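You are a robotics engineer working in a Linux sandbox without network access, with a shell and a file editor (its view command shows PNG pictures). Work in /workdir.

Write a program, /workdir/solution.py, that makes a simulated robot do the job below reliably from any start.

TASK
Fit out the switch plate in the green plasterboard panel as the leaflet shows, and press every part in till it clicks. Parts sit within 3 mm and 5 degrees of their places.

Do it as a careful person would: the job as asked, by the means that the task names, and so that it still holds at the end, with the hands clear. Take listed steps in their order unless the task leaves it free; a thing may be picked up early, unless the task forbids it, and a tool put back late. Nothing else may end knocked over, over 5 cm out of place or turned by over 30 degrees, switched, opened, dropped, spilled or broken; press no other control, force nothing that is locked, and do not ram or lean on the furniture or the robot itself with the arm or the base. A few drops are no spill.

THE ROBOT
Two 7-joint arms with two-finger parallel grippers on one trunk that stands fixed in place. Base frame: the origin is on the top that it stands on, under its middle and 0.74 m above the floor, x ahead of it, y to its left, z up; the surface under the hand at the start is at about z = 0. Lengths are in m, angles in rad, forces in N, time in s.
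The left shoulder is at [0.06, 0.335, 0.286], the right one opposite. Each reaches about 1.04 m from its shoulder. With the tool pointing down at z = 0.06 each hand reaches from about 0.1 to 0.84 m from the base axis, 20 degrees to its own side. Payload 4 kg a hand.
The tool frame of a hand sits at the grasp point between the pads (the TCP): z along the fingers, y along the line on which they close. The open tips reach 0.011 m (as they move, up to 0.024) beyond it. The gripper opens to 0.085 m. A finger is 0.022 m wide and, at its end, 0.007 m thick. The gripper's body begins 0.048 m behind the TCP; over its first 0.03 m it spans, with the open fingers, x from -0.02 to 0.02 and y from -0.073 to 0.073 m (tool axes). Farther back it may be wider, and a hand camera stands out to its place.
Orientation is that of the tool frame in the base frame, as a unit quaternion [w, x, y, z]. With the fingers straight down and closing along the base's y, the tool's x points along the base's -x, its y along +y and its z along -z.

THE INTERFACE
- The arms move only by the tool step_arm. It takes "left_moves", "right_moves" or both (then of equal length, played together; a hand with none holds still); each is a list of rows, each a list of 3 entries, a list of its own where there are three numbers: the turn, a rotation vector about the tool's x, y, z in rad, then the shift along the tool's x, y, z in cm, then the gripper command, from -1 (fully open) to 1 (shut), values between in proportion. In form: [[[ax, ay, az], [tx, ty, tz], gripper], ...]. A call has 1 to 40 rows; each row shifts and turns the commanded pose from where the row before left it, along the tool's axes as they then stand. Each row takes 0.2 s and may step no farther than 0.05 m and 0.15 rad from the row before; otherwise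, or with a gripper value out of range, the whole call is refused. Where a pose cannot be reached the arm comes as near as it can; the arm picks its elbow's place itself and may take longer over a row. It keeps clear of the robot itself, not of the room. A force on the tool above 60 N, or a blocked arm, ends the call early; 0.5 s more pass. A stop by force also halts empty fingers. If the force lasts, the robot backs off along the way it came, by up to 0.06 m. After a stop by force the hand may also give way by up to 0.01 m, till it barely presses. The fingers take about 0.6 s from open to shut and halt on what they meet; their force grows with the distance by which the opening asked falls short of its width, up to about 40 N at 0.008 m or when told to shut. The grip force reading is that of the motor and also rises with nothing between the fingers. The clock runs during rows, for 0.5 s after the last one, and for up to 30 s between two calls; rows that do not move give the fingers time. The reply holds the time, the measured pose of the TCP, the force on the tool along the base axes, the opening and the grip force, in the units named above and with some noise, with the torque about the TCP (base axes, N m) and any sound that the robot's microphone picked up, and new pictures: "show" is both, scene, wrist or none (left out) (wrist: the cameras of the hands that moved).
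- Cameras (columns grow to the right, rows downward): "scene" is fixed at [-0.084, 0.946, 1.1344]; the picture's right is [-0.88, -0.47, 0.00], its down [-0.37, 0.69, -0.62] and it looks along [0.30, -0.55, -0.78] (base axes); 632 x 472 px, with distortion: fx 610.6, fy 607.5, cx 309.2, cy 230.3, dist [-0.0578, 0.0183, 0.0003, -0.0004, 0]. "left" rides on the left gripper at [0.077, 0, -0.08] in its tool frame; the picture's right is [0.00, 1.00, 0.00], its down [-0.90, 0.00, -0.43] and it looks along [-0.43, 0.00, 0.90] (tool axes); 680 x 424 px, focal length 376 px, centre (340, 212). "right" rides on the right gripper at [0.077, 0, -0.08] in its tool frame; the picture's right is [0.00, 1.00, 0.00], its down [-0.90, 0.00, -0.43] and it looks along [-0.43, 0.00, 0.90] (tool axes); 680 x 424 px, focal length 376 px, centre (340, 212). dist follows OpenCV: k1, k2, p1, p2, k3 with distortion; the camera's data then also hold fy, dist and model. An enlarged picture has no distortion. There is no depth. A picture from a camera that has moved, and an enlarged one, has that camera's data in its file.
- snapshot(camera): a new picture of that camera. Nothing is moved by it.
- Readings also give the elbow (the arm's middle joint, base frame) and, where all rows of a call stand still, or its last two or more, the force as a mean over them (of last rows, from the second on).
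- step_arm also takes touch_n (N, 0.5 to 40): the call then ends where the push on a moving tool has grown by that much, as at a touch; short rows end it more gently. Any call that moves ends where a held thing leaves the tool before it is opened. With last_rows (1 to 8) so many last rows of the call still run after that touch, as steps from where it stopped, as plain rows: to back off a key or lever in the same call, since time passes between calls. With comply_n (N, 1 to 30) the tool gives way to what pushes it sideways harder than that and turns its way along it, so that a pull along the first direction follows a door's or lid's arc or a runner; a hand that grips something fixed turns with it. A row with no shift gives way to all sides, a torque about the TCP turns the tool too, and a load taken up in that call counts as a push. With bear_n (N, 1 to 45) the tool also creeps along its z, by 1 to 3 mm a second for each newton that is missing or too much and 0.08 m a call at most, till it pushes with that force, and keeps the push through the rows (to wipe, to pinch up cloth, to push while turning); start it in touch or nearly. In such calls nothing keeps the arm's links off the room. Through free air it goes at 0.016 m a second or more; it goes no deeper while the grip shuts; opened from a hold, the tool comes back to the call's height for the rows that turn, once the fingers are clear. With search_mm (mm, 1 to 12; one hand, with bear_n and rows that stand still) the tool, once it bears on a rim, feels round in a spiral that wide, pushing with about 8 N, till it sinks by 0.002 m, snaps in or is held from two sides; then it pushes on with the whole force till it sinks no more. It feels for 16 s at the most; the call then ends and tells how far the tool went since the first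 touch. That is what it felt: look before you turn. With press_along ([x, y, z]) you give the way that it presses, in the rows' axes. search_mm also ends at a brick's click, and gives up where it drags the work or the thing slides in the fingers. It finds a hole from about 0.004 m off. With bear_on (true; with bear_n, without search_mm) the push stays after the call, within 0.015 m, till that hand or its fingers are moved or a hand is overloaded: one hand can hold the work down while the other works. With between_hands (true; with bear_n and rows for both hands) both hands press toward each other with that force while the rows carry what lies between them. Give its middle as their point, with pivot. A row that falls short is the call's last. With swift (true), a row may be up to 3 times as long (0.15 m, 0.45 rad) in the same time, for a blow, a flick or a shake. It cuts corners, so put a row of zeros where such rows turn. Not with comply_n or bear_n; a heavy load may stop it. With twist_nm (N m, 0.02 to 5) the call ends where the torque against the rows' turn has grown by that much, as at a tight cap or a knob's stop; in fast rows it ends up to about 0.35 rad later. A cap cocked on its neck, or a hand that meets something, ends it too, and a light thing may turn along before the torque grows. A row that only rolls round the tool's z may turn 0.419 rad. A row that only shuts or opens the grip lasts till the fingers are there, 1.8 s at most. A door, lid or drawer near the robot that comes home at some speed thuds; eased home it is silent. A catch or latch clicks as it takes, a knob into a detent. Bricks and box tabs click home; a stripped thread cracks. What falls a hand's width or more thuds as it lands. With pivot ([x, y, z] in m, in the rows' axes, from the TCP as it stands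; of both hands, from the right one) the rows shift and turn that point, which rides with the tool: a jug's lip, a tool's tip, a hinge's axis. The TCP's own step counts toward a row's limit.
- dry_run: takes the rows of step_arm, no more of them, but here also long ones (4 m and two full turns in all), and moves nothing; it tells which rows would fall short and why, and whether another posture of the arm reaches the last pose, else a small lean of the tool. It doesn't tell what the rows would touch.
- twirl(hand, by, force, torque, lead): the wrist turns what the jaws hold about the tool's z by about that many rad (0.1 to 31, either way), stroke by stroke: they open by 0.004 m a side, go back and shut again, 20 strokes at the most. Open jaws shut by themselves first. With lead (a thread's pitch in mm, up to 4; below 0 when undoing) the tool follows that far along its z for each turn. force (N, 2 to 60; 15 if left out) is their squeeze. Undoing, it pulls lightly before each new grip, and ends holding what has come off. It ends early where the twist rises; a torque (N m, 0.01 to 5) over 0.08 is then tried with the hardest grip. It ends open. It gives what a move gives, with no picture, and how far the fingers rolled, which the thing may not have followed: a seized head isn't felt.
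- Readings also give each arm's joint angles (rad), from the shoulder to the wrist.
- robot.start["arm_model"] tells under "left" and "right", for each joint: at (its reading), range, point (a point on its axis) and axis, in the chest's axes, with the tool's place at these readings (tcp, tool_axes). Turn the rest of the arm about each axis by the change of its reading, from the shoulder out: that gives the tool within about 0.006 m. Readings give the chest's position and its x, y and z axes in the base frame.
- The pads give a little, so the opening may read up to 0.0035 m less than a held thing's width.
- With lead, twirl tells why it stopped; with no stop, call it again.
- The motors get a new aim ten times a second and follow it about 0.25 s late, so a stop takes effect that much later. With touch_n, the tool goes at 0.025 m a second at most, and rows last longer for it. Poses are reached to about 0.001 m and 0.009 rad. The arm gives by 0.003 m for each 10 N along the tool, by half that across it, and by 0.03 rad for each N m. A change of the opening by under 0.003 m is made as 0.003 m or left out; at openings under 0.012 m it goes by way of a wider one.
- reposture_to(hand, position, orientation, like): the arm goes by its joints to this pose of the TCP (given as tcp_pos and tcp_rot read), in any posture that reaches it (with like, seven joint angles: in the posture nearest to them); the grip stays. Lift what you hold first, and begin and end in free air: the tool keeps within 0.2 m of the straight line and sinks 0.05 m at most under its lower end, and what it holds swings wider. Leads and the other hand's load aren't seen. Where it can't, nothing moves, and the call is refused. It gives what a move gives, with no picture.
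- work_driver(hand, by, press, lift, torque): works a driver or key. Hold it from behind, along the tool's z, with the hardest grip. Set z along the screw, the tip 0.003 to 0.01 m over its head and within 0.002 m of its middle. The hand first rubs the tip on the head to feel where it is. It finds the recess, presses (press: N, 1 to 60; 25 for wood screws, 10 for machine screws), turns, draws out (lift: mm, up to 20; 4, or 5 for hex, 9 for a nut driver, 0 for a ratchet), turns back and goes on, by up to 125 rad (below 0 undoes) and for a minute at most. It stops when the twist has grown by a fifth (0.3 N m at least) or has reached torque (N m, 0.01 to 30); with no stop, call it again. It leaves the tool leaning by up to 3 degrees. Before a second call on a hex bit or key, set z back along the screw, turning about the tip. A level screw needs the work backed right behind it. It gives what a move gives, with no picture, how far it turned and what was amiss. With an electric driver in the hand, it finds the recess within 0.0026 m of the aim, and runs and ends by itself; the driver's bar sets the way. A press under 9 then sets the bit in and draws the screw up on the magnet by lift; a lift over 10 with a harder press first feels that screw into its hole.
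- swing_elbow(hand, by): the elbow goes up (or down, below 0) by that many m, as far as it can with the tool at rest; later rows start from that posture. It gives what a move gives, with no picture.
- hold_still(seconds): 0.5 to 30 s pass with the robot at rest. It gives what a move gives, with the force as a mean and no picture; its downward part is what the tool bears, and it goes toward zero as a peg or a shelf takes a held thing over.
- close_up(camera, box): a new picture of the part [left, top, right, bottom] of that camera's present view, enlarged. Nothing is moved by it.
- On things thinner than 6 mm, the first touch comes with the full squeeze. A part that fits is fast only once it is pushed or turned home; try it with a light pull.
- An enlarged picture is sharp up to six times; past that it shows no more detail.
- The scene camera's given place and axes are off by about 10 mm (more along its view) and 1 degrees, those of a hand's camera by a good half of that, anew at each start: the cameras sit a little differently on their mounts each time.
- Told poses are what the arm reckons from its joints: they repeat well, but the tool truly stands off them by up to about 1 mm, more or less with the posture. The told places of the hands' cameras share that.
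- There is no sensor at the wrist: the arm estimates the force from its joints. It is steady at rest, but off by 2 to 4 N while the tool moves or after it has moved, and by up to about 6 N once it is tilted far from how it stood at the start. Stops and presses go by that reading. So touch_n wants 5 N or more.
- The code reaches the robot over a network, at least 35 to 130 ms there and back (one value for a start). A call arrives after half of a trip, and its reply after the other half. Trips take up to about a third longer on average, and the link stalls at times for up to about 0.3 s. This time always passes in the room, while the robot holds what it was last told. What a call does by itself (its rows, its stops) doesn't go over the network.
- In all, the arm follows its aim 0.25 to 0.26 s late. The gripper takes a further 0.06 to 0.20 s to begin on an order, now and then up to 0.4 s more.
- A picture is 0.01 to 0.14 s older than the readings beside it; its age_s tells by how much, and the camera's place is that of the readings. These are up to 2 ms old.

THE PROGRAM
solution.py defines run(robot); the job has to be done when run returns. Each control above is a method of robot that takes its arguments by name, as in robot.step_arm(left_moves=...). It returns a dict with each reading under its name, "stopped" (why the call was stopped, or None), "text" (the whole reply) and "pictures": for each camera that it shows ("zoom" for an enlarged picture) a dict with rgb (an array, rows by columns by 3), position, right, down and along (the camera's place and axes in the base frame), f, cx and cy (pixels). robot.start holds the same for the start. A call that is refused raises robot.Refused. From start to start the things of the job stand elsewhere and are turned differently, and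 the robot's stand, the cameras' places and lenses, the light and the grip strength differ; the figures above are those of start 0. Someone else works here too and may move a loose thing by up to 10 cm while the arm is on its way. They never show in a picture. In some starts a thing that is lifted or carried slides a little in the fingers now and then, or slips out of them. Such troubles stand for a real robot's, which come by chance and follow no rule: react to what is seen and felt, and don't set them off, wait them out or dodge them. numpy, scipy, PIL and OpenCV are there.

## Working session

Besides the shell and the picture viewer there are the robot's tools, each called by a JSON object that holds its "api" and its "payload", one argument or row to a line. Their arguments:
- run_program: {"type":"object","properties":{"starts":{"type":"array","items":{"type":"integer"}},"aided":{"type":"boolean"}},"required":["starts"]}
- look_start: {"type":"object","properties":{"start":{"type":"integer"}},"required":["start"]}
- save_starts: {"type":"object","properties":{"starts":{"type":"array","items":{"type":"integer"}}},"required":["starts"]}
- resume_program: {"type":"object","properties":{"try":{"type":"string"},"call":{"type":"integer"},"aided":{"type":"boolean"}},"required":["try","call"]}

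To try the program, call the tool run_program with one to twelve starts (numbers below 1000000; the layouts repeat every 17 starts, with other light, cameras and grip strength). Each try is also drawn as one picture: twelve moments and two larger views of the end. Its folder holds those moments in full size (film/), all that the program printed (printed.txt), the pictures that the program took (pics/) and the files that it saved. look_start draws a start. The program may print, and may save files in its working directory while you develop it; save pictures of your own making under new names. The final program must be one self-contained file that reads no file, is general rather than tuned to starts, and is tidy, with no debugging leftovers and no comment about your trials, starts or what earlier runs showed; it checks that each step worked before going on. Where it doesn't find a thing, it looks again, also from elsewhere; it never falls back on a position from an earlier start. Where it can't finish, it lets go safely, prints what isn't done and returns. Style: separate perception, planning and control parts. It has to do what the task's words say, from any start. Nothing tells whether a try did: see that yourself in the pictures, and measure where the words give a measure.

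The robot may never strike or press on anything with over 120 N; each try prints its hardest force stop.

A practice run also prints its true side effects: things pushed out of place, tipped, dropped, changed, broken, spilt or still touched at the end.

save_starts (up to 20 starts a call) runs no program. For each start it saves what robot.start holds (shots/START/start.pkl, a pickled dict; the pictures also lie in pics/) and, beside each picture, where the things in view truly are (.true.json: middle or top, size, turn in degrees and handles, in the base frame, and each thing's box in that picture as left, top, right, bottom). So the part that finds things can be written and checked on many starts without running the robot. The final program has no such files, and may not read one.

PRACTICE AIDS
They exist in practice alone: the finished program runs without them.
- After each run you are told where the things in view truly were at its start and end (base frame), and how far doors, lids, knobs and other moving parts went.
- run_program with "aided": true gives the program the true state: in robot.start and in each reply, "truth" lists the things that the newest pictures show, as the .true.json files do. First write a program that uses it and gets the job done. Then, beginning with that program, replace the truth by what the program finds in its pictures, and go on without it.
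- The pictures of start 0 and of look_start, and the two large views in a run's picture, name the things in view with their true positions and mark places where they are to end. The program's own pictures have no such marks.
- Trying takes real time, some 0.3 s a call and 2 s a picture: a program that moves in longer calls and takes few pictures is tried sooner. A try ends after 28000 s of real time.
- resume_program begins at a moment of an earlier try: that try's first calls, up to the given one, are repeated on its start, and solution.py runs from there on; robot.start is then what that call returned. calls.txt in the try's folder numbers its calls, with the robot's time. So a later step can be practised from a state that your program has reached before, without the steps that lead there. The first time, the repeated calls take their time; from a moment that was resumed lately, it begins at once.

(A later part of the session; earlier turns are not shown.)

{"api": "run_program", "payload": {
  "starts": [115,117,118,119,121,123,124,125,126,128,131,132]
}}

```text
start 115: the program ran to its end; ended at 1514 s after 1056 calls; force stops 0; side effects: none; picture: runs/022_start115/film.png
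truly, at the start (base frame, m): plasterboard panel middle [0.345, 0.105, 0.03], turned 0.0 degrees; support frame middle [0.362, 0.491, 0.014], turned 164.0 degrees; socket module middle [0.303, 0.354, 0.03], turned -36.0 degrees; switch module middle [0.497, 0.232, 0.016], turned -78.0 degrees; rocker middle [0.285, -0.224, 0.014], turned -85.0 degrees; switch module middle [0.44, 0.304, 0.02], turned -92.0 degrees; rocker middle [0.273, -0.291, 0.014], turned 28.0 degrees; aerial module middle [0.47, 0.37, 0.02], turned -149.0 degrees; data module middle [0.334, 0.282, 0.02], turned 151.0 degrees; dimmer module middle [0.261, 0.276, 0.034], turned 16.0 degrees; round hole cover middle [0.333, -0.223, 0.014], turned 1.0 degrees; square hole cover middle [0.37, -0.278, 0.014], turned -85.0 degrees; dimmer cover middle [0.511, -0.212, 0.014], turned 180.0 degrees; front frame middle [0.412, -0.363, 0.016], turned 5.0 degrees; dimmer knob middle [0.434, -0.273, 0.017], turned -114.0 degrees; dust stopper middle [0.576, -0.278, 0.019], turned 94.0 degrees
truly, at the end (base frame, m): plasterboard panel middle [0.346, 0.105, 0.03], turned 0.0 degrees; support frame middle [0.346, 0.105, 0.06], turned 0.0 degrees; socket module middle [0.24, 0.105, 0.056], turned 180.0 degrees; switch module middle [0.3, 0.106, 0.053], turned 180.0 degrees; rocker middle [0.3, 0.105, 0.072], turned 0.0 degrees; switch module middle [0.322, 0.105, 0.053], turned 180.0 degrees; rocker middle [0.322, 0.105, 0.072], turned 0.0 degrees; aerial module middle [0.371, 0.105, 0.056], turned 0.0 degrees; data module middle [0.393, 0.105, 0.055], turned 0.0 degrees; dimmer module middle [0.453, 0.105, 0.06], turned 0.0 degrees; round hole cover middle [0.371, 0.105, 0.072], turned 0.0 degrees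; square hole cover middle [0.393, 0.105, 0.072], turned -180.0 degrees; dimmer cover middle [0.453, 0.105, 0.072], turned 180.0 degrees; front frame middle [0.346, 0.105, 0.067], turned 0.0 degrees; dimmer knob middle [0.453, 0.105, 0.085], turned -68.0 degrees; dust stopper middle [0.24, 0.105, 0.075], turned 157.0 degrees
Setback: the rocker did not click.
All parts are fitted.

start 117: the program ran to its end; ended at 1692 s after 1162 calls; force stops 0; side effects: none; picture: runs/022_start117/film.png
truly, at the start (base frame, m): plasterboard panel middle [0.341, -0.07, 0.03], turned -9.0 degrees; support frame middle [0.502, 0.325, 0.015], turned 1.0 degrees; socket module middle [0.307, 0.328, 0.03], turned -65.0 degrees; switch module middle [0.402, 0.244, 0.02], turned 135.0 degrees; rocker middle [0.305, -0.285, 0.014], turned -90.0 degrees; switch module middle [0.462, 0.151, 0.02], turned -174.0 degrees; rocker middle [0.305, -0.345, 0.014], turned -90.0 degrees; aerial module middle [0.39, 0.398, 0.016], turned 76.0 degrees; data module middle [0.28, 0.248, 0.02], turned -115.0 degrees; dimmer module middle [0.558, 0.211, 0.034], turned 105.0 degrees; round hole cover middle [0.532, -0.304, 0.014], turned 5.0 degrees; square hole cover middle [0.528, -0.238, 0.011], turned -42.0 degrees; dimmer cover middle [0.465, -0.285, 0.014], turned -90.0 degrees; front frame middle [0.319, -0.441, 0.016], turned 8.0 degrees; dimmer knob middle [0.445, -0.348, 0.017], turned 133.0 degrees; dust stopper middle [0.563, -0.388, 0.023], turned 44.0 degrees
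truly, at the end (base frame, m): plasterboard panel middle [0.341, -0.07, 0.03], turned -9.0 degrees; support frame middle [0.341, -0.07, 0.06], turned -9.0 degrees; socket module middle [0.236, -0.053, 0.056], turned 171.0 degrees; switch module middle [0.317, -0.066, 0.053], turned -9.0 degrees; rocker middle [0.295, -0.063, 0.072], turned 171.0 degrees; switch module middle [0.295, -0.063, 0.053], turned -9.0 degrees; rocker middle [0.317, -0.066, 0.072], turned 171.0 degrees; aerial module middle [0.365, -0.074, 0.056], turned -10.0 degrees; data module middle [0.387, -0.078, 0.055], turned -9.0 degrees; dimmer module middle [0.446, -0.088, 0.06], turned -9.0 degrees; round hole cover middle [0.365, -0.074, 0.072], turned 171.0 degrees; square hole cover middle [0.387, -0.078, 0.072], turned 171.0 degrees; dimmer cover middle [0.446, -0.088, 0.072], turned -99.0 degrees; front frame middle [0.341, -0.07, 0.067], turned -9.0 degrees; dimmer knob middle [0.446, -0.088, 0.085], turned 149.0 degrees; dust stopper middle [0.236, -0.053, 0.075], turned 99.0 degrees
Setback: the rocker is no longer where it was.
Setback: the rocker did not click.
All parts are fitted.

start 118: the program ran to its end; ended at 1727 s after 1129 calls; force stops 0; side effects: none; picture: runs/022_start118/film.png
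truly, at the start (base frame, m): plasterboard panel middle [0.245, -0.021, 0.03], turned -4.0 degrees; support frame middle [0.41, 0.445, 0.014], turned -29.0 degrees; socket module middle [0.191, 0.194, 0.025], turned 19.0 degrees; switch module middle [0.392, 0.224, 0.02], turned 68.0 degrees; rocker middle [0.204, -0.192, 0.009], turned -72.0 degrees; switch module middle [0.195, 0.283, 0.016], turned -177.0 degrees; rocker middle [0.255, -0.295, 0.014], turned -90.0 degrees; aerial module middle [0.436, 0.293, 0.02], turned -62.0 degrees; data module middle [0.498, 0.183, 0.017], turned -77.0 degrees; dimmer module middle [0.285, 0.221, 0.034], turned 12.0 degrees; round hole cover middle [0.328, -0.209, 0.014], turned 104.0 degrees; square hole cover middle [0.31, -0.283, 0.014], turned 18.0 degrees; dimmer cover middle [0.453, -0.231, 0.014], turned -42.0 degrees; front frame middle [0.37, -0.383, 0.016], turned 0.0 degrees; dimmer knob middle [0.515, -0.308, 0.017], turned -151.0 degrees; dust stopper middle [0.378, -0.286, 0.023], turned 136.0 degrees
truly, at the end (base frame, m): plasterboard panel middle [0.245, -0.021, 0.03], turned -4.0 degrees; support frame middle [0.245, -0.021, 0.06], turned 176.0 degrees; socket module middle [0.139, -0.014, 0.056], turned -4.0 degrees; switch module middle [0.221, -0.02, 0.053], turned -4.0 degrees; rocker middle [0.199, -0.018, 0.072], turned -4.0 degrees; switch module middle [0.199, -0.018, 0.053], turned -4.0 degrees; rocker middle [0.221, -0.019, 0.072], turned -4.0 degrees; aerial module middle [0.27, -0.023, 0.056], turned -4.0 degrees; data module middle [0.292, -0.024, 0.055], turned -4.0 degrees; dimmer module middle [0.352, -0.028, 0.06], turned -3.0 degrees; round hole cover middle [0.27, -0.022, 0.072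], turned 176.0 degrees; square hole cover middle [0.292, -0.024, 0.072], turned 176.0 degrees; dimmer cover middle [0.352, -0.028, 0.072], turned -3.0 degrees; front frame middle [0.245, -0.021, 0.067], turned -4.0 degrees; dimmer knob middle [0.352, -0.028, 0.085], turned -90.0 degrees; dust stopper middle [0.139, -0.014, 0.075], turned 143.0 degrees
Setback: the socket is no longer where it was.
Setback: the rocker slipped out of the fingers.
All parts are fitted.

start 119: the program ran to its end; ended at 1539 s after 1024 calls; force stops 0; side effects: none; picture: runs/022_start119/film.png
truly, at the start (base frame, m): plasterboard panel middle [0.299, 0.003, 0.03], turned 165.0 degrees; support frame middle [0.402, 0.496, 0.013], turned 16.0 degrees; socket module middle [0.277, 0.37, 0.03], turned 149.0 degrees; switch module middle [0.589, 0.386, 0.017], turned 9.0 degrees; rocker middle [0.289, -0.194, 0.014], turned -63.0 degrees; switch module middle [0.481, 0.348, 0.02], turned -168.0 degrees; rocker middle [0.217, -0.276, 0.005], turned 13.0 degrees; aerial module middle [0.59, 0.297, 0.017], turned -14.0 degrees; data module middle [0.471, 0.254, 0.02], turned 162.0 degrees; dimmer module middle [0.328, 0.253, 0.034], turned -100.0 degrees; round hole cover middle [0.361, -0.169, 0.014], turned -145.0 degrees; square hole cover middle [0.382, -0.23, 0.014], turned 101.0 degrees; dimmer cover middle [0.465, -0.185, 0.014], turned -90.0 degrees; front frame middle [0.42, -0.333, 0.016], turned 0.0 degrees; dimmer knob middle [0.565, -0.225, 0.017], turned -114.0 degrees; dust stopper middle [0.525, -0.159, 0.023], turned -167.0 degrees
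truly, at the end (base frame, m): plasterboard panel middle [0.299, 0.003, 0.03], turned 165.0 degrees; support frame middle [0.299, 0.003, 0.06], turned 165.0 degrees; socket module middle [0.401, -0.025, 0.056], turned 165.0 degrees; switch module middle [0.344, -0.009, 0.053], turned -16.0 degrees; rocker middle [0.344, -0.009, 0.072], turned -16.0 degrees; switch module middle [0.322, -0.003, 0.053], turned -15.0 degrees; rocker middle [0.322, -0.003, 0.072], turned -15.0 degrees; aerial module middle [0.275, 0.009, 0.056], turned 165.0 degrees; data module middle [0.253, 0.015, 0.056], turned -15.0 degrees; dimmer module middle [0.196, 0.031, 0.06], turned 165.0 degrees; round hole cover middle [0.275, 0.009, 0.072], turned 165.0 degrees; square hole cover middle [0.254, 0.015, 0.072], turned 165.0 degrees; dimmer cover middle [0.196, 0.031, 0.072], turned -15.0 degrees; front frame middle [0.299, 0.003, 0.067], turned -15.0 degrees; dimmer knob middle [0.196, 0.031, 0.085], turned -140.0 degrees; dust stopper middle [0.401, -0.025, 0.075], turned 150.0 degrees
Setback: the rocker did not click.
All parts are fitted.

start 121: the program ran to its end; ended at 1480 s after 983 calls; force stops 0; side effects: none; picture: runs/022_start121/film.png
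truly, at the start (base frame, m): plasterboard panel middle [0.328, 0.09, 0.03], turned -176.0 degrees; support frame middle [0.405, 0.457, 0.015], turned 2.0 degrees; socket module middle [0.565, 0.379, 0.03], turned -6.0 degrees; switch module middle [0.254, 0.265, 0.019], turned -88.0 degrees; rocker middle [0.343, -0.139, 0.011], turned 119.0 degrees; switch module middle [0.38, 0.369, 0.02], turned -120.0 degrees; rocker middle [0.183, -0.265, 0.005], turned 47.0 degrees; aerial module middle [0.272, 0.367, 0.02], turned -36.0 degrees; data module middle [0.375, 0.246, 0.017], turned -78.0 degrees; dimmer module middle [0.529, 0.238, 0.029], turned 16.0 degrees; round hole cover middle [0.522, -0.161, 0.014], turned 125.0 degrees; square hole cover middle [0.498, -0.237, 0.014], turned -116.0 degrees; dimmer cover middle [0.575, -0.262, 0.014], turned 41.0 degrees; front frame middle [0.375, -0.394, 0.015], turned 29.0 degrees; dimmer knob middle [0.462, -0.164, 0.017], turned 37.0 degrees; dust stopper middle [0.307, -0.227, 0.023], turned -103.0 degrees
truly, at the end (base frame, m): plasterboard panel middle [0.328, 0.09, 0.03], turned -176.0 degrees; support frame middle [0.328, 0.09, 0.06], turned -176.0 degrees; socket module middle [0.434, 0.098, 0.056], turned 4.0 degrees; switch module middle [0.352, 0.091, 0.053], turned -176.0 degrees; rocker middle [0.375, 0.093, 0.072], turned -175.0 degrees; switch module middle [0.375, 0.093, 0.053], turned 5.0 degrees; rocker middle [0.352, 0.092, 0.072], turned 4.0 degrees; aerial module middle [0.304, 0.088, 0.056], turned 5.0 degrees; data module middle [0.282, 0.087, 0.055], turned -176.0 degrees; dimmer module middle [0.222, 0.082, 0.06], turned -176.0 degrees; round hole cover middle [0.304, 0.088, 0.072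], turned -175.0 degrees; square hole cover middle [0.282, 0.086, 0.072], turned -176.0 degrees; dimmer cover middle [0.222, 0.082, 0.072], turned -86.0 degrees; front frame middle [0.328, 0.09, 0.067], turned 4.0 degrees; dimmer knob middle [0.222, 0.082, 0.085], turned 77.0 degrees; dust stopper middle [0.434, 0.098, 0.075], turned -105.0 degrees
All parts are fitted.

start 123: the program ran to its end; ended at 2842 s after 1888 calls; force stops 0; side effects: none; picture: runs/022_start123/film.png
truly, at the start (base frame, m): plasterboard panel middle [0.337, 0.132, 0.03], turned -162.0 degrees; support frame middle [0.51, 0.52, 0.011], turned -178.0 degrees; socket module middle [0.276, 0.388, 0.03], turned -93.0 degrees; switch module middle [0.443, 0.31, 0.02], turned -12.0 degrees; rocker middle [0.517, -0.16, 0.014], turned -135.0 degrees; switch module middle [0.484, 0.382, 0.02], turned -79.0 degrees; rocker middle [0.231, -0.287, 0.005], turned 1.0 degrees; aerial module middle [0.525, 0.435, 0.02], turned 79.0 degrees; data module middle [0.54, 0.365, 0.02], turned -2.0 degrees; dimmer module middle [0.337, 0.326, 0.034], turned -11.0 degrees; round hole cover middle [0.326, -0.136, 0.014], turned -136.0 degrees; square hole cover middle [0.44, -0.224, 0.014], turned 134.0 degrees; dimmer cover middle [0.329, -0.228, 0.014], turned -29.0 degrees; front frame middle [0.432, -0.312, 0.016], turned 0.0 degrees; dimmer knob middle [0.581, -0.192, 0.017], turned 87.0 degrees; dust stopper middle [0.517, -0.227, 0.023], turned -90.0 degrees
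truly, at the end (base frame, m): plasterboard panel middle [0.329, 0.135, 0.03], turned -161.0 degrees; support frame middle [0.329, 0.135, 0.06], turned 19.0 degrees; socket module middle [0.43, 0.17, 0.056], turned -161.0 degrees; switch module middle [0.352, 0.143, 0.053], turned -161.0 degrees; rocker middle [0.352, 0.143, 0.071], turned 19.0 degrees; switch module middle [0.373, 0.151, 0.053], turned -161.0 degrees; rocker middle [0.231, -0.288, 0.005], turned 1.0 degrees; aerial module middle [0.306, 0.127, 0.056], turned -161.0 degrees; data module middle [0.285, 0.12, 0.055], turned -161.0 degrees; dimmer module middle [0.228, 0.101, 0.06], turned -161.0 degrees; round hole cover middle [0.326, -0.136, 0.014], turned -136.0 degrees; square hole cover middle [0.44, -0.224, 0.014], turned 134.0 degrees; dimmer cover middle [0.329, -0.228, 0.014], turned -29.0 degrees; front frame middle [0.432, -0.312, 0.016], turned 0.0 degrees; dimmer knob middle [0.581, -0.192, 0.017], turned 87.0 degrees; dust stopper middle [0.517, -0.227, 0.023], turned -90.0 degrees
Setback: the dimmer slipped out of the fingers.
Setback: the dimmer slipped out of the fingers.
Setback: the rocker does not go into its seat.
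Setback: the rocker did not click.
Setback: the rocker does not go into its seat.
Setback: the rocker does not go into its seat.
Setback: the rocker does not go into its seat.
Setback: the rocker does not go into its seat.
Setback: the rocker is no longer where it was.
Setback: the rocker does not go into its seat.
Setback: the rocker does not go into its seat.
Setback: the rocker does not go into its seat.
Setback: the rocker does not go into its seat.
Setback: the rocker does not go into its seat.
Not fitted: rocker, rocker, round-hole cover, square-hole cover, dimmer cover, front frame, dust stopper, knob

start 124: the program ran to its end; ended at 1481 s after 1035 calls; force stops 0; side effects: none; picture: runs/022_start124/film.png
truly, at the start (base frame, m): plasterboard panel middle [0.426, -0.052, 0.03], turned 77.0 degrees; support frame middle [0.42, 0.345, 0.015], turned 0.0 degrees; socket module middle [0.284, 0.266, 0.03], turned -153.0 degrees; switch module middle [0.381, 0.246, 0.02], turned 115.0 degrees; rocker middle [0.253, -0.255, 0.01], turned 0.0 degrees; switch module middle [0.414, 0.167, 0.02], turned 71.0 degrees; rocker middle [0.286, -0.331, 0.014], turned 88.0 degrees; aerial module middle [0.537, 0.279, 0.02], turned -127.0 degrees; data module middle [0.491, 0.179, 0.02], turned -90.0 degrees; dimmer module middle [0.277, 0.182, 0.034], turned -20.0 degrees; round hole cover middle [0.552, -0.268, 0.014], turned 101.0 degrees; square hole cover middle [0.576, -0.407, 0.014], turned 124.0 degrees; dimmer cover middle [0.465, -0.285, 0.014], turned -90.0 degrees; front frame middle [0.339, -0.488, 0.015], turned -27.0 degrees; dimmer knob middle [0.451, -0.341, 0.017], turned 12.0 degrees; dust stopper middle [0.543,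 -0.351, 0.023], turned -4.0 degrees
truly, at the end (base frame, m): plasterboard panel middle [0.426, -0.052, 0.03], turned 77.0 degrees; support frame middle [0.426, -0.052, 0.06], turned -103.0 degrees; socket module middle [0.403, -0.156, 0.056], turned 77.0 degrees; switch module middle [0.421, -0.076, 0.053], turned -103.0 degrees; rocker middle [0.416, -0.098, 0.072], turned -102.0 degrees; switch module middle [0.416, -0.098, 0.053], turned -103.0 degrees; rocker middle [0.421, -0.076, 0.072], turned 78.0 degrees; aerial module middle [0.432, -0.028, 0.056], turned -103.0 degrees; data module middle [0.437, -0.006, 0.055], turned 77.0 degrees; dimmer module middle [0.45, 0.052, 0.06], turned -103.0 degrees; round hole cover middle [0.432, -0.028, 0.072], turned 77.0 degrees; square hole cover middle [0.437, -0.006, 0.072], turned -103.0 degrees; dimmer cover middle [0.45, 0.052, 0.072], turned -103.0 degrees; front frame middle [0.426, -0.052, 0.067], turned 77.0 degrees; dimmer knob middle [0.45, 0.052, 0.085], turned 71.0 degrees; dust stopper middle [0.403, -0.156, 0.075], turned 15.0 degrees
All parts are fitted.

start 125: the program ran to its end; ended at 1888 s after 1257 calls; force stops 0; side effects: none; picture: runs/022_start125/film.png
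truly, at the start (base frame, m): plasterboard panel middle [0.33, 0.102, 0.03], turned 12.0 degrees; support frame middle [0.292, 0.463, 0.015], turned -174.0 degrees; socket module middle [0.265, 0.36, 0.03], turned -90.0 degrees; switch module middle [0.469, 0.268, 0.02], turned -155.0 degrees; rocker middle [0.222, -0.161, 0.014], turned -161.0 degrees; switch module middle [0.285, 0.302, 0.02], turned -62.0 degrees; rocker middle [0.25, -0.252, 0.014], turned -37.0 degrees; aerial module middle [0.43, 0.369, 0.02], turned -38.0 degrees; data module middle [0.5, 0.337, 0.02], turned 121.0 degrees; dimmer module middle [0.193, 0.29, 0.03], turned 29.0 degrees; round hole cover middle [0.368, -0.158, 0.014], turned -62.0 degrees; square hole cover middle [0.335, -0.245, 0.014], turned -90.0 degrees; dimmer cover middle [0.436, -0.16, 0.014], turned -90.0 degrees; front frame middle [0.353, -0.36, 0.016], turned -170.0 degrees; dimmer knob middle [0.498, -0.157, 0.017], turned 143.0 degrees; dust stopper middle [0.504, -0.25, 0.023], turned -172.0 degrees
truly, at the end (base frame, m): plasterboard panel middle [0.33, 0.102, 0.03], turned 12.0 degrees; support frame middle [0.33, 0.102, 0.06], turned 12.0 degrees; socket module middle [0.226, 0.079, 0.056], turned -168.0 degrees; switch module middle [0.284, 0.092, 0.053], turned -168.0 degrees; rocker middle [0.284, 0.092, 0.072], turned -168.0 degrees; switch module middle [0.306, 0.097, 0.053], turned 12.0 degrees; rocker middle [0.306, 0.096, 0.072], turned 12.0 degrees; aerial module middle [0.353, 0.107, 0.056], turned 12.0 degrees; data module middle [0.375, 0.111, 0.055], turned 12.0 degrees; dimmer module middle [0.434, 0.125, 0.06], turned 12.0 degrees; round hole cover middle [0.353, 0.107, 0.072], turned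 12.0 degrees; square hole cover middle [0.375, 0.112, 0.072], turned -168.0 degrees; dimmer cover middle [0.434, 0.125, 0.072], turned -78.0 degrees; front frame middle [0.33, 0.102, 0.067], turned -168.0 degrees; dimmer knob middle [0.434, 0.125, 0.085], turned 26.0 degrees; dust stopper middle [0.226, 0.079, 0.075], turned -108.0 degrees
Setback: the switch is no longer where it was.
Setback: the data module slipped out of the fingers.
Setback: the rocker did not click.
All parts are fitted.

start 126: the program ran to its end; ended at 1655 s after 1077 calls; force stops 0; side effects: none; picture: runs/022_start126/film.png
truly, at the start (base frame, m): plasterboard panel middle [0.263, 0.064, 0.03], turned -21.0 degrees; support frame middle [0.307, 0.471, 0.015], turned -22.0 degrees; socket module middle [0.192, 0.298, 0.026], turned 14.0 degrees; switch module middle [0.351, 0.343, 0.02], turned 163.0 degrees; rocker middle [0.225, -0.139, 0.012], turned 45.0 degrees; switch module middle [0.411, 0.331, 0.02], turned 175.0 degrees; rocker middle [0.239, -0.241, 0.014], turned 50.0 degrees; aerial module middle [0.54, 0.355, 0.017], turned -12.0 degrees; data module middle [0.445, 0.26, 0.02], turned 45.0 degrees; dimmer module middle [0.322, 0.251, 0.034], turned 156.0 degrees; round hole cover middle [0.341, -0.148, 0.014], turned 26.0 degrees; square hole cover middle [0.335, -0.245, 0.014], turned -90.0 degrees; dimmer cover middle [0.432, -0.177, 0.014], turned -25.0 degrees; front frame middle [0.309, -0.391, 0.015], turned -155.0 degrees; dimmer knob middle [0.49, -0.185, 0.017], turned -90.0 degrees; dust stopper middle [0.455, -0.247, 0.023], turned -90.0 degrees
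truly, at the end (base frame, m): plasterboard panel middle [0.263, 0.063, 0.03], turned -21.0 degrees; support frame middle [0.263, 0.063, 0.06], turned 159.0 degrees; socket module middle [0.164, 0.101, 0.056], turned 159.0 degrees; switch module middle [0.219, 0.08, 0.053], turned -21.0 degrees; rocker middle [0.219, 0.08, 0.072], turned -21.0 degrees; switch module middle [0.24, 0.071, 0.053], turned -21.0 degrees; rocker middle [0.24, 0.072, 0.072], turned 159.0 degrees; aerial module middle [0.286, 0.054, 0.056], turned -21.0 degrees; data module middle [0.307, 0.046, 0.055], turned -21.0 degrees; dimmer module middle [0.362, 0.025, 0.06], turned 159.0 degrees; round hole cover middle [0.286, 0.054, 0.072], turned -20.0 degrees; square hole cover middle [0.307, 0.046, 0.072], turned -21.0 degrees; dimmer cover middle [0.362, 0.025, 0.072], turned 69.0 degrees; front frame middle [0.263, 0.063, 0.067], turned 159.0 degrees; dimmer knob middle [0.362, 0.025, 0.085], turned -127.0 degrees; dust stopper middle [0.164, 0.101, 0.075], turned -37.0 degrees
Setback: the socket did not click.
Setback: the aerial module is no longer where it was.
All parts are fitted.

start 128: the program ran to its end; ended at 1634 s after 1063 calls; force stops 0; side effects: none; picture: runs/022_start128/film.png
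truly, at the start (base frame, m): plasterboard panel middle [0.397, 0.08, 0.03], turned 8.0 degrees; support frame middle [0.509, 0.482, 0.015], turned -153.0 degrees; socket module middle [0.325, 0.259, 0.03], turned 91.0 degrees; switch module middle [0.244, 0.275, 0.015], turned -168.0 degrees; rocker middle [0.296, -0.137, 0.009], turned -89.0 degrees; switch module middle [0.498, 0.318, 0.02], turned 57.0 degrees; rocker middle [0.161, -0.291, 0.005], turned 25.0 degrees; aerial module middle [0.325, 0.345, 0.02], turned -25.0 degrees; data module middle [0.495, 0.246, 0.02], turned 155.0 degrees; dimmer module middle [0.598, 0.321, 0.03], turned -138.0 degrees; round hole cover middle [0.385, -0.185, 0.014], turned -90.0 degrees; square hole cover middle [0.431, -0.246, 0.014], turned -136.0 degrees; dimmer cover middle [0.465, -0.185, 0.014], turned -90.0 degrees; front frame middle [0.42, -0.333, 0.016], turned 0.0 degrees; dimmer knob middle [0.573, -0.208, 0.017], turned 155.0 degrees; dust stopper middle [0.505, -0.247, 0.023], turned -90.0 degrees
truly, at the end (base frame, m): plasterboard panel middle [0.397, 0.081, 0.03], turned 7.0 degrees; support frame middle [0.397, 0.081, 0.06], turned -173.0 degrees; socket module middle [0.291, 0.067, 0.056], turned 7.0 degrees; switch module middle [0.373, 0.077, 0.053], turned 7.0 degrees; rocker middle [0.351, 0.075, 0.072], turned -173.0 degrees; switch module middle [0.351, 0.074, 0.053], turned 7.0 degrees; rocker middle [0.373, 0.078, 0.072], turned 7.0 degrees; aerial module middle [0.421, 0.084, 0.056], turned 8.0 degrees; data module middle [0.443, 0.086, 0.055], turned 8.0 degrees; dimmer module middle [0.503, 0.094, 0.06], turned 7.0 degrees; round hole cover middle [0.421, 0.084, 0.072], turned -172.0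 degrees; square hole cover middle [0.443, 0.087, 0.072], turned -172.0 degrees; dimmer cover middle [0.503, 0.094, 0.072], turned -83.0 degrees; front frame middle [0.397, 0.081, 0.067], turned 7.0 degrees; dimmer knob middle [0.503, 0.094, 0.085], turned -62.0 degrees; dust stopper middle [0.291, 0.067, 0.075], turned -43.0 degrees
All parts are fitted.

start 131: the program ran to its end; ended at 1777 s after 1228 calls; force stops 0; side effects: none; picture: runs/022_start131/film.png
truly, at the start (base frame, m): plasterboard panel middle [0.293, 0.057, 0.03], turned -154.0 degrees; support frame middle [0.537, 0.462, 0.015], turned -167.0 degrees; socket module middle [0.297, 0.378, 0.03], turned -92.0 degrees; switch module middle [0.437, 0.356, 0.02], turned -18.0 degrees; rocker middle [0.276, -0.174, 0.014], turned -45.0 degrees; switch module middle [0.44, 0.288, 0.02], turned -22.0 degrees; rocker middle [0.296, -0.254, 0.014], turned -86.0 degrees; aerial module middle [0.548, 0.337, 0.02], turned 16.0 degrees; data module middle [0.521, 0.241, 0.014], turned -100.0 degrees; dimmer module middle [0.28, 0.305, 0.034], turned -74.0 degrees; round hole cover middle [0.342, -0.172, 0.014], turned -6.0 degrees; square hole cover middle [0.376, -0.249, 0.014], turned -86.0 degrees; dimmer cover middle [0.453, -0.231, 0.014], turned 3.0 degrees; front frame middle [0.405, -0.384, 0.016], turned -163.0 degrees; dimmer knob middle [0.395, -0.196, 0.017], turned -162.0 degrees; dust stopper middle [0.557, -0.266, 0.023], turned 98.0 degrees
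truly, at the end (base frame, m): plasterboard panel middle [0.293, 0.057, 0.03], turned -154.0 degrees; support frame middle [0.293, 0.057, 0.06], turned 26.0 degrees; socket module middle [0.388, 0.104, 0.056], turned -154.0 degrees; switch module middle [0.315, 0.067, 0.053], turned 26.0 degrees; rocker middle [0.335, 0.078, 0.072], turned 26.0 degrees; switch module middle [0.335, 0.078, 0.053], turned -154.0 degrees; rocker middle [0.315, 0.068, 0.072], turned 26.0 degrees; aerial module middle [0.271, 0.046, 0.056], turned 26.0 degrees; data module middle [0.251, 0.036, 0.055], turned 26.0 degrees; dimmer module middle [0.197, 0.01, 0.06], turned -154.0 degrees; round hole cover middle [0.271, 0.046, 0.072], turned 27.0 degrees; square hole cover middle [0.251, 0.036, 0.072], turned 26.0 degrees; dimmer cover middle [0.197, 0.01, 0.072], turned 26.0 degrees; front frame middle [0.293, 0.057, 0.067], turned -154.0 degrees; dimmer knob middle [0.197, 0.01, 0.085], turned -134.0 degrees; dust stopper middle [0.388, 0.104, 0.075], turned 139.0 degrees
Setback: the switch is no longer where it was.
Setback: the switch slipped out of the fingers.
All parts are fitted.

start 132: the program ran to its end; ended at 1512 s after 1074 calls; force stops 0; side effects: none; picture: runs/022_start132/film.png
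truly, at the start (base frame, m): plasterboard panel middle [0.345, 0.105, 0.03], turned 0.0 degrees; support frame middle [0.362, 0.491, 0.014], turned 164.0 degrees; socket module middle [0.303, 0.354, 0.03], turned -36.0 degrees; switch module middle [0.497, 0.232, 0.016], turned -78.0 degrees; rocker middle [0.285, -0.224, 0.014], turned -85.0 degrees; switch module middle [0.44, 0.304, 0.02], turned -92.0 degrees; rocker middle [0.273, -0.291, 0.014], turned 28.0 degrees; aerial module middle [0.47, 0.37, 0.02], turned -149.0 degrees; data module middle [0.334, 0.282, 0.02], turned 151.0 degrees; dimmer module middle [0.261, 0.276, 0.034], turned 16.0 degrees; round hole cover middle [0.333, -0.223, 0.014], turned 1.0 degrees; square hole cover middle [0.37, -0.278, 0.014], turned -85.0 degrees; dimmer cover middle [0.511, -0.212, 0.014], turned 180.0 degrees; front frame middle [0.412, -0.363, 0.016], turned 5.0 degrees; dimmer knob middle [0.434, -0.273, 0.017], turned -114.0 degrees; dust stopper middle [0.576, -0.278, 0.019], turned 94.0 degrees
truly, at the end (base frame, m): plasterboard panel middle [0.346, 0.105, 0.03], turned 0.0 degrees; support frame middle [0.346, 0.105, 0.06], turned 0.0 degrees; socket module middle [0.239, 0.105, 0.056], turned 180.0 degrees; switch module middle [0.299, 0.105, 0.053], turned -180.0 degrees; rocker middle [0.299, 0.105, 0.072], turned -180.0 degrees; switch module middle [0.321, 0.105, 0.053], turned 180.0 degrees; rocker middle [0.321, 0.105, 0.072], turned 0.0 degrees; aerial module middle [0.37, 0.104, 0.056], turned 0.0 degrees; data module middle [0.393, 0.104, 0.055], turned 0.0 degrees; dimmer module middle [0.452, 0.105, 0.06], turned 0.0 degrees; round hole cover middle [0.37, 0.105, 0.072], turned 0.0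 degrees; square hole cover middle [0.392, 0.105, 0.072], turned 0.0 degrees; dimmer cover middle [0.452, 0.105, 0.072], turned -180.0 degrees; front frame middle [0.346, 0.105, 0.067], turned 0.0 degrees; dimmer knob middle [0.452, 0.105, 0.085], turned -58.0 degrees; dust stopper middle [0.239, 0.105, 0.075], turned 143.0 degrees
Setback: the rocker did not click.
All parts are fitted.
```

```bash
cd /workdir; grep -n "STEP" runs/022_start123/log.txt | head -30; awk '/STEP 6/{f=1} f' runs/022_start123/log.txt | head -150 | cut -c1-200
```

```text
1:==== STEP 0 support frame 0.0
40:==== STEP 1 socket 369.5
63:==== STEP 2 switch 450.6
83:==== STEP 3 switch 552.1
117:==== STEP 4 aerial module 676.7
146:==== STEP 5 data module 783.9
174:==== STEP 6 dimmer 911.5
180:==== STEP 6 dimmer 936.9
202:==== STEP 6 dimmer 1118.2
220:==== STEP 7 rocker 1261.9
270:==== STEP 7 rocker 1373.1
283:==== STEP 7 rocker 1456.2
333:==== STEP 7 rocker 1556.0
391:==== STEP 7 rocker 1783.6
443:==== STEP 7 rocker 1915.7
492:==== STEP 7 rocker 2010.6
495:==== STEP 7 rocker 2023.9
562:==== STEP 7 rocker 2409.2
613:==== STEP 7 rocker 2551.5
663:==== STEP 7 rocker 2654.8
713:==== STEP 7 rocker 2748.2
==== STEP 6 dimmer 911.5
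measured dimmer 140 192 p[338.7 325.8  34.4] yaw 168.2 z[ 0.2 -0.7]+1.00 1.7
plan left seat 3.98 p[231.3  99.6  60.3] yaw 17.5 z[-0. -0.]+1.00
hover 142 0.6755 [-0.7, 0.2, -0.6] lean 1 w 0.0446 0.005
    call 602 step_arm 932.8 stopped in row 3 (left hand): the held thing left the tool; the comman 
SETBACK the dimmer slipped out of the fingers 932.8 p[338.3 325.   78.8] yaw -11.5 z[-0.   0.7]-1.00
==== STEP 6 dimmer 936.9
leaflet p[590. 100.   0.] yaw 0.0 z[0. 0.]+1.00
frame front frame 0.6014 p[ 431.7 -313.    22. ] yaw -0.6 z[-0.  -0.4]+1.00
spot [0.3552, 0.2555, 0.018] 158 [('dimmer', 108, 'p[354.2 251.4  22.4] yaw -20.6 z[-20.1 -53.5]+0.08')] [('round-hole cover', 32)]
surveyed; missing [] unknown []
measured dimmer 161 118 p[354.4 251.6  21.6] yaw -20.5 z[-20.  -53.5]+0.09 0.8
plan left free 2.2854 p[505.  390.   31.5] yaw -5.5 z[ -5.5 -56.8]+0.09
hover 163 0.7587 [-1.0, 0.6, -0.5] lean 17 w 0.057 0.003
  set down [0.3, 0.1, 1.6]
measured dimmer 164 190 p[505.3 389.5  30.8] yaw -7.2 z[ -7.1 -56.6]+0.08 0.9
plan left turn 2.2681 p[505. 390.  34.] yaw 15.0 z[0. 0.]+1.00
hover 166 0.7668 [-0.1, -0.1, -0.7] lean 45 w 0.0446 0.005
held 167 0.6914 turn [0.2, -0.2, -0.3] shift [1.69, 0.26, -3.74]
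held 168 0.7606 turn [-0.0, -0.4, -0.1] shift [0.03, -0.04, 0.1]
  set down [0.0, 0.3, 1.6]
measured dimmer 169 181 p[504.4 393.1  34. ] yaw 14.8 z[-0.5 -0.4]+1.00 3.2
plan left seat 3.3044 p[231.4 100.2  60.3] yaw -162.4 z[0. 0.]+1.00
hover 171 0.6905 [-0.4, -0.0, -0.5] lean 1 w 0.0446 0.005
  approach None [-0.161, 0.309, 0.9809]
    call 717 step_arm 1112.6 stopped in row 3 (left hand): the held thing left the tool; the comman 
SETBACK the dimmer slipped out of the fingers 1112.6 p[504.3 393.   78.1] yaw 14.9 z[0.7 0.3]-1.00
    call 718 step_arm 1113.3 stopped in row 1 (left hand): the held thing left the tool; the comman 
==== STEP 6 dimmer 1118.2
leaflet p[590. 100.   0.] yaw 0.0 z[0. 0.]+1.00
frame front frame 0.5426 p[ 431.7 -313.2   21.7] yaw -0.4 z[ 0.1 -0.5]+1.00
spot [0.5004, 0.3937, 0.018] 187 [('dimmer', 165, 'p[501.4 391.2  34.5] yaw 13.7 z[-0.4 -0.4]+1.00')] []
surveyed; missing [] unknown []
measured dimmer 190 180 p[501.4 391.3  34.4] yaw 13.5 z[0.2 0.7]+1.00 0.2
plan left seat 3.3484 p[230.8 100.1  60.3] yaw -162.4 z[0. 0.]+1.00
hover 192 0.7607 [-0.2, 0.4, -0.6] lean 1 w 0.0446 0.005
held 193 0.7549 turn [0.6, -0.1, -0.0] shift [0.66, 0.12, -2.32]
plate 194 0.5959 [-0.21, 1.11, -0.22] -0.1271
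held 195 0.7503 turn [0.0, 0.2, 0.1] shift [0.19, -0.02, -0.14]
plate 196 0.6531 [-0.18, -0.01, 0.1] 0.0021
  touch [0.03, 0.59, 4.02] 0.7
  pushed [0.07, 0.64, 3.73] 11.1
plate 197 0.7625 [-0.48, 0.41, -0.25] 0.0718
    call 815 step_arm 1254.3  snap
  press left from 1.3 to -0.2 load 25 ['snap']
CHECK dimmer 198 0.7444 p[-0.2 -0.1 -0.8] yaw -0.3 z[1.  0.5]+1.00
==== STEP 7 rocker 1261.9
measured rocker 200 115 p[ 232.5 -287.     0.4] yaw 0.5 z[ 1.  -0.6]+1.00 1.7
plan left seat 1.9446 p[356.  139.1  66.6] yaw 17.6 z[-0. -0.]+1.00
  reposture left True [0.962, 1.093, -0.979, 1.004, 0.841, 1.4, 2.178]
hover 202 0.9021 [0.0, -0.1, -0.0] lean 1 w 0.0446 0.005
held 203 0.7628 turn [-0.2, -0.6, 0.2] shift [0.34, -0.45, -2.46]
plate 204 0.7037 [0.72, -0.47, 0.01] -0.071
held 205 0.802 turn [-0.1, 0.5, 0.1] shift [0.43, 0.03, -0.43]
plate 206 0.7327 [-0.16, 0.37, -0.14] 0.1208
  touch [-0.64, -0.24, 7.03] -0.1
  pushed [-0.77, 0.01, 5.13] 10.7
    call 851 step_arm 1313.9 stopped in row 5 (left hand): it sank and bears again, or is held from 
  SEARCHED [-0.89, -0.78, 5.42] 0.7 time_s: 1313.9
left_tcp_pos: [0.3558, 0.1401, 0.0946]
left_tcp_rot: [0.004, 0.989, 0.145, -0.005]
left_ft_force: [0.1, -0.3, 0.2]
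left_mean force: [0.73, 0.99, 8.93]
left_moment: [0.1, 0.0, -0.07]
lef
held 207 0.8231 turn [0.0, 0.4, 0.0] shift [0.13, 0.0, -0.16]
plate 208 0.7121 [0.3, -0.16, 0.2] -0.1185
held 209 0.8039 turn [-0.1, 0.1, 0.1] shift [0.16, 0.03, -0.18]
plate 210 0.7179 [-0.1, 0.1, -0.17] 0.1015
  touch [-0.13, 0.34, 7.93] 0.2
  pushed [-1.19, 0.16, 5.23] 10.1
    call 867 step_arm 1331.9 stopped in row 5 (left hand): it sank and bears again, or is held from 
  SEARCHED [-1.67, -0.51, 5.53] 1.1 time_s: 1331.9
left_tcp_pos: [0.3563, 0.14, 0.0944]
left_tcp_rot: [0.003, 0.989, 0.145, -0.009]
left_ft_force: [2.0, 0.9, 1.2]
left_mean force: [1.48, 0.66, 8.34]
left_moment: [-0.09, 0.31, 0.0]
left_
held 211 0.8108 turn [-0.0, -0.1, -0.0] shift [-0.06, -0.01, 0.07]
plate 212 0.7108 [0.51, 0.01, -0.14] -0.1138
held 213 0.8072 turn [0.0, 0.0, 0.0] shift [0.08, 0.03, -0.11]
plate 214 0.6984 [-0.29, 0.11, 0.01] 0.1387
  touch [0.04, 0.18, 8.2] -1.0
  pushed [-0.14, 0.23, 8.11] 10.4
    call 883 step_arm 1354.7 stopped in row 5 (left hand): it sank and bears again, or is held from 
  SEARCHED [-0.92, 0.13, 5.6] 1.1 time_s: 1354.7
left_tcp_pos: [0.3558, 0.1388, 0.0943]
left_tcp_rot: [-0.002, 0.988, 0.154, -0.013]
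left_ft_force: [-0.4, -1.5, 1.8]
left_mean force: [0.59, -0.58, 8.08]
left_moment: [0.23, -0.06, -0.0
held 215 0.8202 turn [0.1, -0.5, -0.0] shift [-0.21, -0.06, 0.2]
SETBACK the rocker does not go into its seat 1356.8 p[356.  138.7 113.9] yaw 17.8 z[-1.5 -0.1]-1.00
held 216 0.7562 turn [-0.1, -0.4, 0.0] shift [-0.5, -0.03, 0.51]
  set down [0.4, -0.0, 2.7]
==== STEP 7 rocker 1373.1
measured rocker 218 155 p[ 516.8 -159.9   10.9] yaw 44.7 z[-0.2 -0. ]+1.00 0.3
plan right seat 2.1826 p[355.9 138.3  67. ] yaw 17.6 z[0. 0.]+1.00
hover 220 0.821 [0.0, 0.1, -0.3] lean 0 w 0.0446 0.005
held 221 0.8085 turn [-0.1, 0.4, 0.1] shift [-0.9, 0.3, 1.71]
plate 222 0.7708 [2.3, 0.34, -0.4] -0.1174
held 223 0.8357 turn [0.0, -1.0, 0.0] shift [-0.22, 0.02, 0.11]
plate 224 0.7569 [0.16, -0.04, 0.06] 0.0268
  touch [-0.06, -0.09, 0.69] 0.4
  pushed [-0.13, -0.16, 0.59] 8.9
plate 225 0.8056 [-0.23, -0.11, 0.11] -0.0903
  press right from -0.4 to -1.4 load 51 []
SETBACK the rocker did not click 1452.5 p[353.8 137.6 135.2] yaw 17.4 z[0.1 0. ]-1.00
==== STEP 7 rocker 1456.2
measured rocker 227 149 p[354.4 137.6  67.7] yaw 17.3 z[-0.4 -0.1]+1.00 0.9
plan left seat 2.616 p[376.1 143.8  67. ] yaw 17.4 z[0. 0.]+1.00
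hover 229 0.8793 [1.4, 1.1, -0.1] lean 0 w 0.0446 0.005
held 230 0.794 turn [-0.0, -1.7, 0.1] shift [1.71, -0.31, -2.25]
plate 231 0.7531 [-0.84, -0.7, -0.59] 0.2627
held 232 0.8076 turn [0.0, 0.5, 0.1] shift [0.49, 0.04, -0.51]
plate 233 0.7424 [0.06, 0.09, 0.03] 0.0438
  touch [0.22, -0.28, 8.25] 1.1
  pushed [-0.09, 0.02, 8.16] 10.4
    call 983 step_arm 1500.5 stopped in row 5 (left hand): it sank and bears again, or is held from 
  SEARCHED [-1.97, -0.53, 5.98] 0.4 time_s: 1500.5
left_tcp_pos: [0.3754, 0.1454, 0.0946]
left_tcp_rot: [0.007, 0.989, 0.148, 0.002]
left_ft_force: [0.1, -0.9, 0.9]
left_mean force: [-1.03, 0.65, 8.64]
left_moment: [0.1, -0.01, -0.05]
l
held 234 0.8155 turn [-0.2, 0.4, 0.1] shift [0.03, 0.05, -0.03]
plate 235 0.7674 [0.37, -0.14, -0.08] -0.0269
held 236 0.828 turn [0.0, -0.6, -0.2] shift [0.0, -0.01, -0.06]
plate 237 0.7607 [-0.24, 0.19, -0.02] 0.0274
  touch [-1.16, -0.11, 6.16] -0.4
  pushed [-1.33, 0.18, 5.87] 10.7
    call 999 step_arm 1522.3 stopped in row 5 (left hand): it sank and bears again, or is held from 
  SEARCHED [-1.47, 0.02, 5.79] -0.9 time_s: 1522.3
left_tcp_pos: [0.3749, 0.1443, 0.0942]
left_tcp_rot: [-0.001, 0.989, 0.15, 0.004]
left_ft_force: [-0.4, 0.5, 0.4]
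left_mean force: [-1.95, 0.45, 8.01]
left_moment: [0.27, -0.19, -0.04]

held 238 0.8265 turn [-0.1, 0.8, 0.1] shift [0.05, -0.0, -0.03]
plate 239 0.7588 [0.29, -0.28, 0.09] -0.0364
held 240 0.818 turn [-0.0, -0.8, -0.1] shift [0.02, 0.0, -0.09]
plate 241 0.775 [-0.2, 0.28, 0.07] 0.0203
  touch [0.4, 0.28, 8.49] 3.0
  pushed [0.23, 0.52, 8.41] 9.6
    call 1014 step_arm 1542.3 stopped in row 5 (left hand): it sank and bears again, or is held from 
  SEARCHED [-1.97, -0.63, 5.87] 1.8 time_s: 1542.3
left_tcp_pos: [0.3748, 0.1453, 0.0943]
```

```bash
cd /workdir; export OMP_NUM_THREADS=1 OPENBLAS_NUM_THREADS=1; grep -E "calibrated|STEP|plan|held|touch|pushed|set down|press|hover" runs/022_start123/log.txt | head -75 | cut -c1-150; cat pv.py; python3 pv.py 2 1 123:203,205,206,221 2>&1 | tail -3
```

```text
==== STEP 0 support frame 0.0
calibrated right [0.0069, -0.0058, -0.0074, -0.0025, 0.0004, 0.0021] [1.0, 0.7, 1.0, 1.1, 5.5] p[336.9 131.5  60. ] yaw -162.0 z[0. 0.]+1.00
calibrated left [-0.0027, 0.0012, 0.002, 0.0031, -0.0007, -0.0181] [0.6, 0.4, 0.8, 0.7, 0.8, 0.7] p[337.7 132.5  60. ] yaw -161.8 z[0. 0.]+1.00
plan left seat 2.7208 p[337.9 132.3  65. ] yaw -161.8 z[0. 0.]+1.00
hover 53 0.8883 [-0.0, -0.6, -0.4] lean 11 w 0.0256 0.005
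held 54 0.833 turn [0.1, 0.1, -0.0] shift [1.54, -0.33, -3.45]
held 56 0.8083 turn [0.1, 0.4, 0.1] shift [0.19, 0.56, -0.07]
  touch [0.46, 1.13, 7.96] -2.1
  pushed [0.01, 1.6, 5.36] 9.5
  press left from 1.5 to 0.3 load 20 ['snap']
==== STEP 1 socket 369.5
plan left seat 2.4635 p[435.5 165.   59.9] yaw -162.5 z[-0.  0.]+1.00
hover 62 0.8501 [-0.3, -0.1, -0.3] lean 10 w 0.0446 0.005
held 63 0.8425 turn [-0.4, -0.0, 0.3] shift [2.2, 0.58, 0.95]
held 65 0.7887 turn [-0.2, 0.3, -0.3] shift [0.2, 0.11, -0.09]
  touch [0.08, 1.24, 27.0] 0.2
  pushed [-0.32, 1.53, 6.4] 8.6
    call 241 step_arm 425.0 stopped in row 5 (left hand): it sank and bears again, or is held from 
  press left from 1.0 to -0.3 load 17 ['snap']
    call 254 step_arm 443.1 stopped in row 3 (left hand): the held thing left the tool; the comman 
==== STEP 2 switch 450.6
plan left turn 3.9533 p[490.   0.  25.] yaw -135.0 z[0. 0.]+1.00
hover 72 0.742 [-0.4, -0.3, -0.3] lean 36 w 0.0446 0.005
held 73 0.7423 turn [-0.1, -0.6, 0.5] shift [1.72, -0.27, -2.88]
held 74 0.7955 turn [-0.1, -0.3, -0.2] shift [0.45, -0.08, -0.31]
  set down [-0.3, -0.1, 3.2]
plan left seat 1.3341 p[377.4 146.3  59.8] yaw 17.6 z[-0. -0.]+1.00
hover 77 0.8504 [-0.1, 0.3, -0.0] lean 0 w 0.022 0.005
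held 78 0.7572 turn [-0.3, 0.4, 0.2] shift [0.71, -0.59, -3.07]
held 80 0.7817 turn [0.0, 0.5, -0.1] shift [0.02, 0.04, 0.11]
  touch [0.47, 1.0, 21.62] -2.8
  pushed [0.2, 0.83, 15.72] 10.1
  press left from 12.9 to 0.1 load 19 ['snap']
==== STEP 3 switch 552.1
plan left turn 4.2545 p[483.9  -3.5  11. ] yaw 30.0 z[-49.6 -28.6]+0.00
hover 87 0.7103 [-0.4, 0.0, -0.9] lean 6 w 0.0446 0.0025
held 88 0.7365 turn [-0.0, 3.8, -0.1] shift [1.37, -0.12, -2.16]
held 89 0.764 turn [0.2, 1.2, 0.1] shift [0.18, -0.1, -0.49]
  set down [-0.7, -0.3, 2.3]
plan left turn 2.3944 p[490.   0.  25.] yaw 45.0 z[0. 0.]+1.00
hover 92 0.7994 [0.4, -0.4, 0.1] lean 34 w 0.0446 0.005
held 93 0.7844 turn [-0.4, -3.2, 0.1] shift [1.51, -0.19, -3.04]
held 94 0.7948 turn [0.2, -0.3, 0.1] shift [0.06, -0.03, -0.07]
  set down [-0.0, 0.6, 2.8]
plan left seat 1.6345 p[355.7 139.5  59.7] yaw 17.6 z[-0. -0.]+1.00
hover 97 0.7668 [-0.4, -0.3, -0.3] lean 0 w 0.0446 0.005
held 98 0.7803 turn [-0.3, 0.7, 0.4] shift [0.68, 0.16, -2.8]
held 100 0.7557 turn [-0.1, 0.5, -0.1] shift [0.04, -0.0, 0.05]
  touch [-1.4, 0.51, 22.14] 0.2
  pushed [-1.16, 0.29, 21.43] 9.2
    call 402 step_arm 654.4 stopped in row 5 (left hand): it sank and bears again, or is held from 
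  press left from 13.1 to 0.3 load 13 ['snap']
==== STEP 4 aerial module 676.7
plan left turn 2.8726 p[520. 465.  34.] yaw -90.0 z[0. 0.]+1.00
hover 107 0.78 [0.8, 0.2, -0.8] lean 37 w 0.0446 0.005
held 108 0.7688 turn [0.4, -0.2, -0.9] shift [-0.06, -0.02, -0.94]
held 109 0.7067 turn [0.3, -0.1, 0.2] shift [0.45, 0.03, -0.32]
  set down [0.5, -0.1, 1.8]
plan left seat 1.3313 p[309.4 124.8  59.8] yaw 17.5 z[-0. -0.]+1.00
hover 112 0.7876 [-0.4, 0.3, -0.1] lean 1 w 0.022 0.005
held 113 0.8207 turn [-0.1, -0.1, -0.1] shift [0.14, 0.13, -1.88]
held 115 0.8029 turn [-0.0, 0.8, 0.2] shift [0.91, 0.18, -1.72]
  touch [0.77, 0.5, 27.78] 0.8
  pushed [-0.07, 0.96, 23.57] 9.1
    call 473 step_arm 758.6 stopped in row 5 (left hand): it sank and bears again, or is held from 
  press left from 12.6 to -0.0 load 13 ['snap']
==== STEP 5 data module 783.9
plan left turn 2.0519 p[516.8 393.2  20. ] yaw 135.0 z[-40.5  40.5]+0.00
hover 122 0.8001 [-0.4, 0.1, -0.8] lean 3 w 0.0446 0.005
held 123 0.8128 turn [0.1, 2.8, -0.0] shift [0.75, 0.03, -2.45]
held 124 0.7512 turn [0.0, -1.4, 0.3] shift [0.09, 0.02, -0.14]
  set down [0.6, 0.1, 3.0]
plan left turn 2.426 p[520. 390.  34.] yaw -75.0 z[0. 0.]+1.00
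hover 127 0.667 [-0.4, -0.6, -0.1] lean 37 w 0.0446 0.005
held 128 0.7772 turn [-0.5, 0.4, 0.7] shift [0.88, -0.22, -3.09]
import sys,os,glob; from dv import *
# pv.py cols scale run:n,n,... ; overlay if there is one, r-prefix for raw
ims=[]
for a in sys.argv[3:]:
    run,ns=a.split(':'); run=sorted(glob.glob(f'/workdir/runs/*start{run}'))[-1] if not os.path.isdir(run) else run
    for n in ns.split(','):
        raw=n.startswith('r'); n=int(n.lstrip('r')); f=f'{run}/o{n:03d}.jpg'; d=loadp(f'{run}/p{n:03d}.pkl')
        im=cv2.imread(f) if os.path.exists(f) and not raw else bgr(d)
        cv2.putText(im,f"{run.split('start')[1]}:{n} {d['tag']}",(5,22),0,0.7,(0,255,255),2); ims.append(im)
mont(ims,'/workdir/v/a.jpg',int(sys.argv[1]),float(sys.argv[2]))
```

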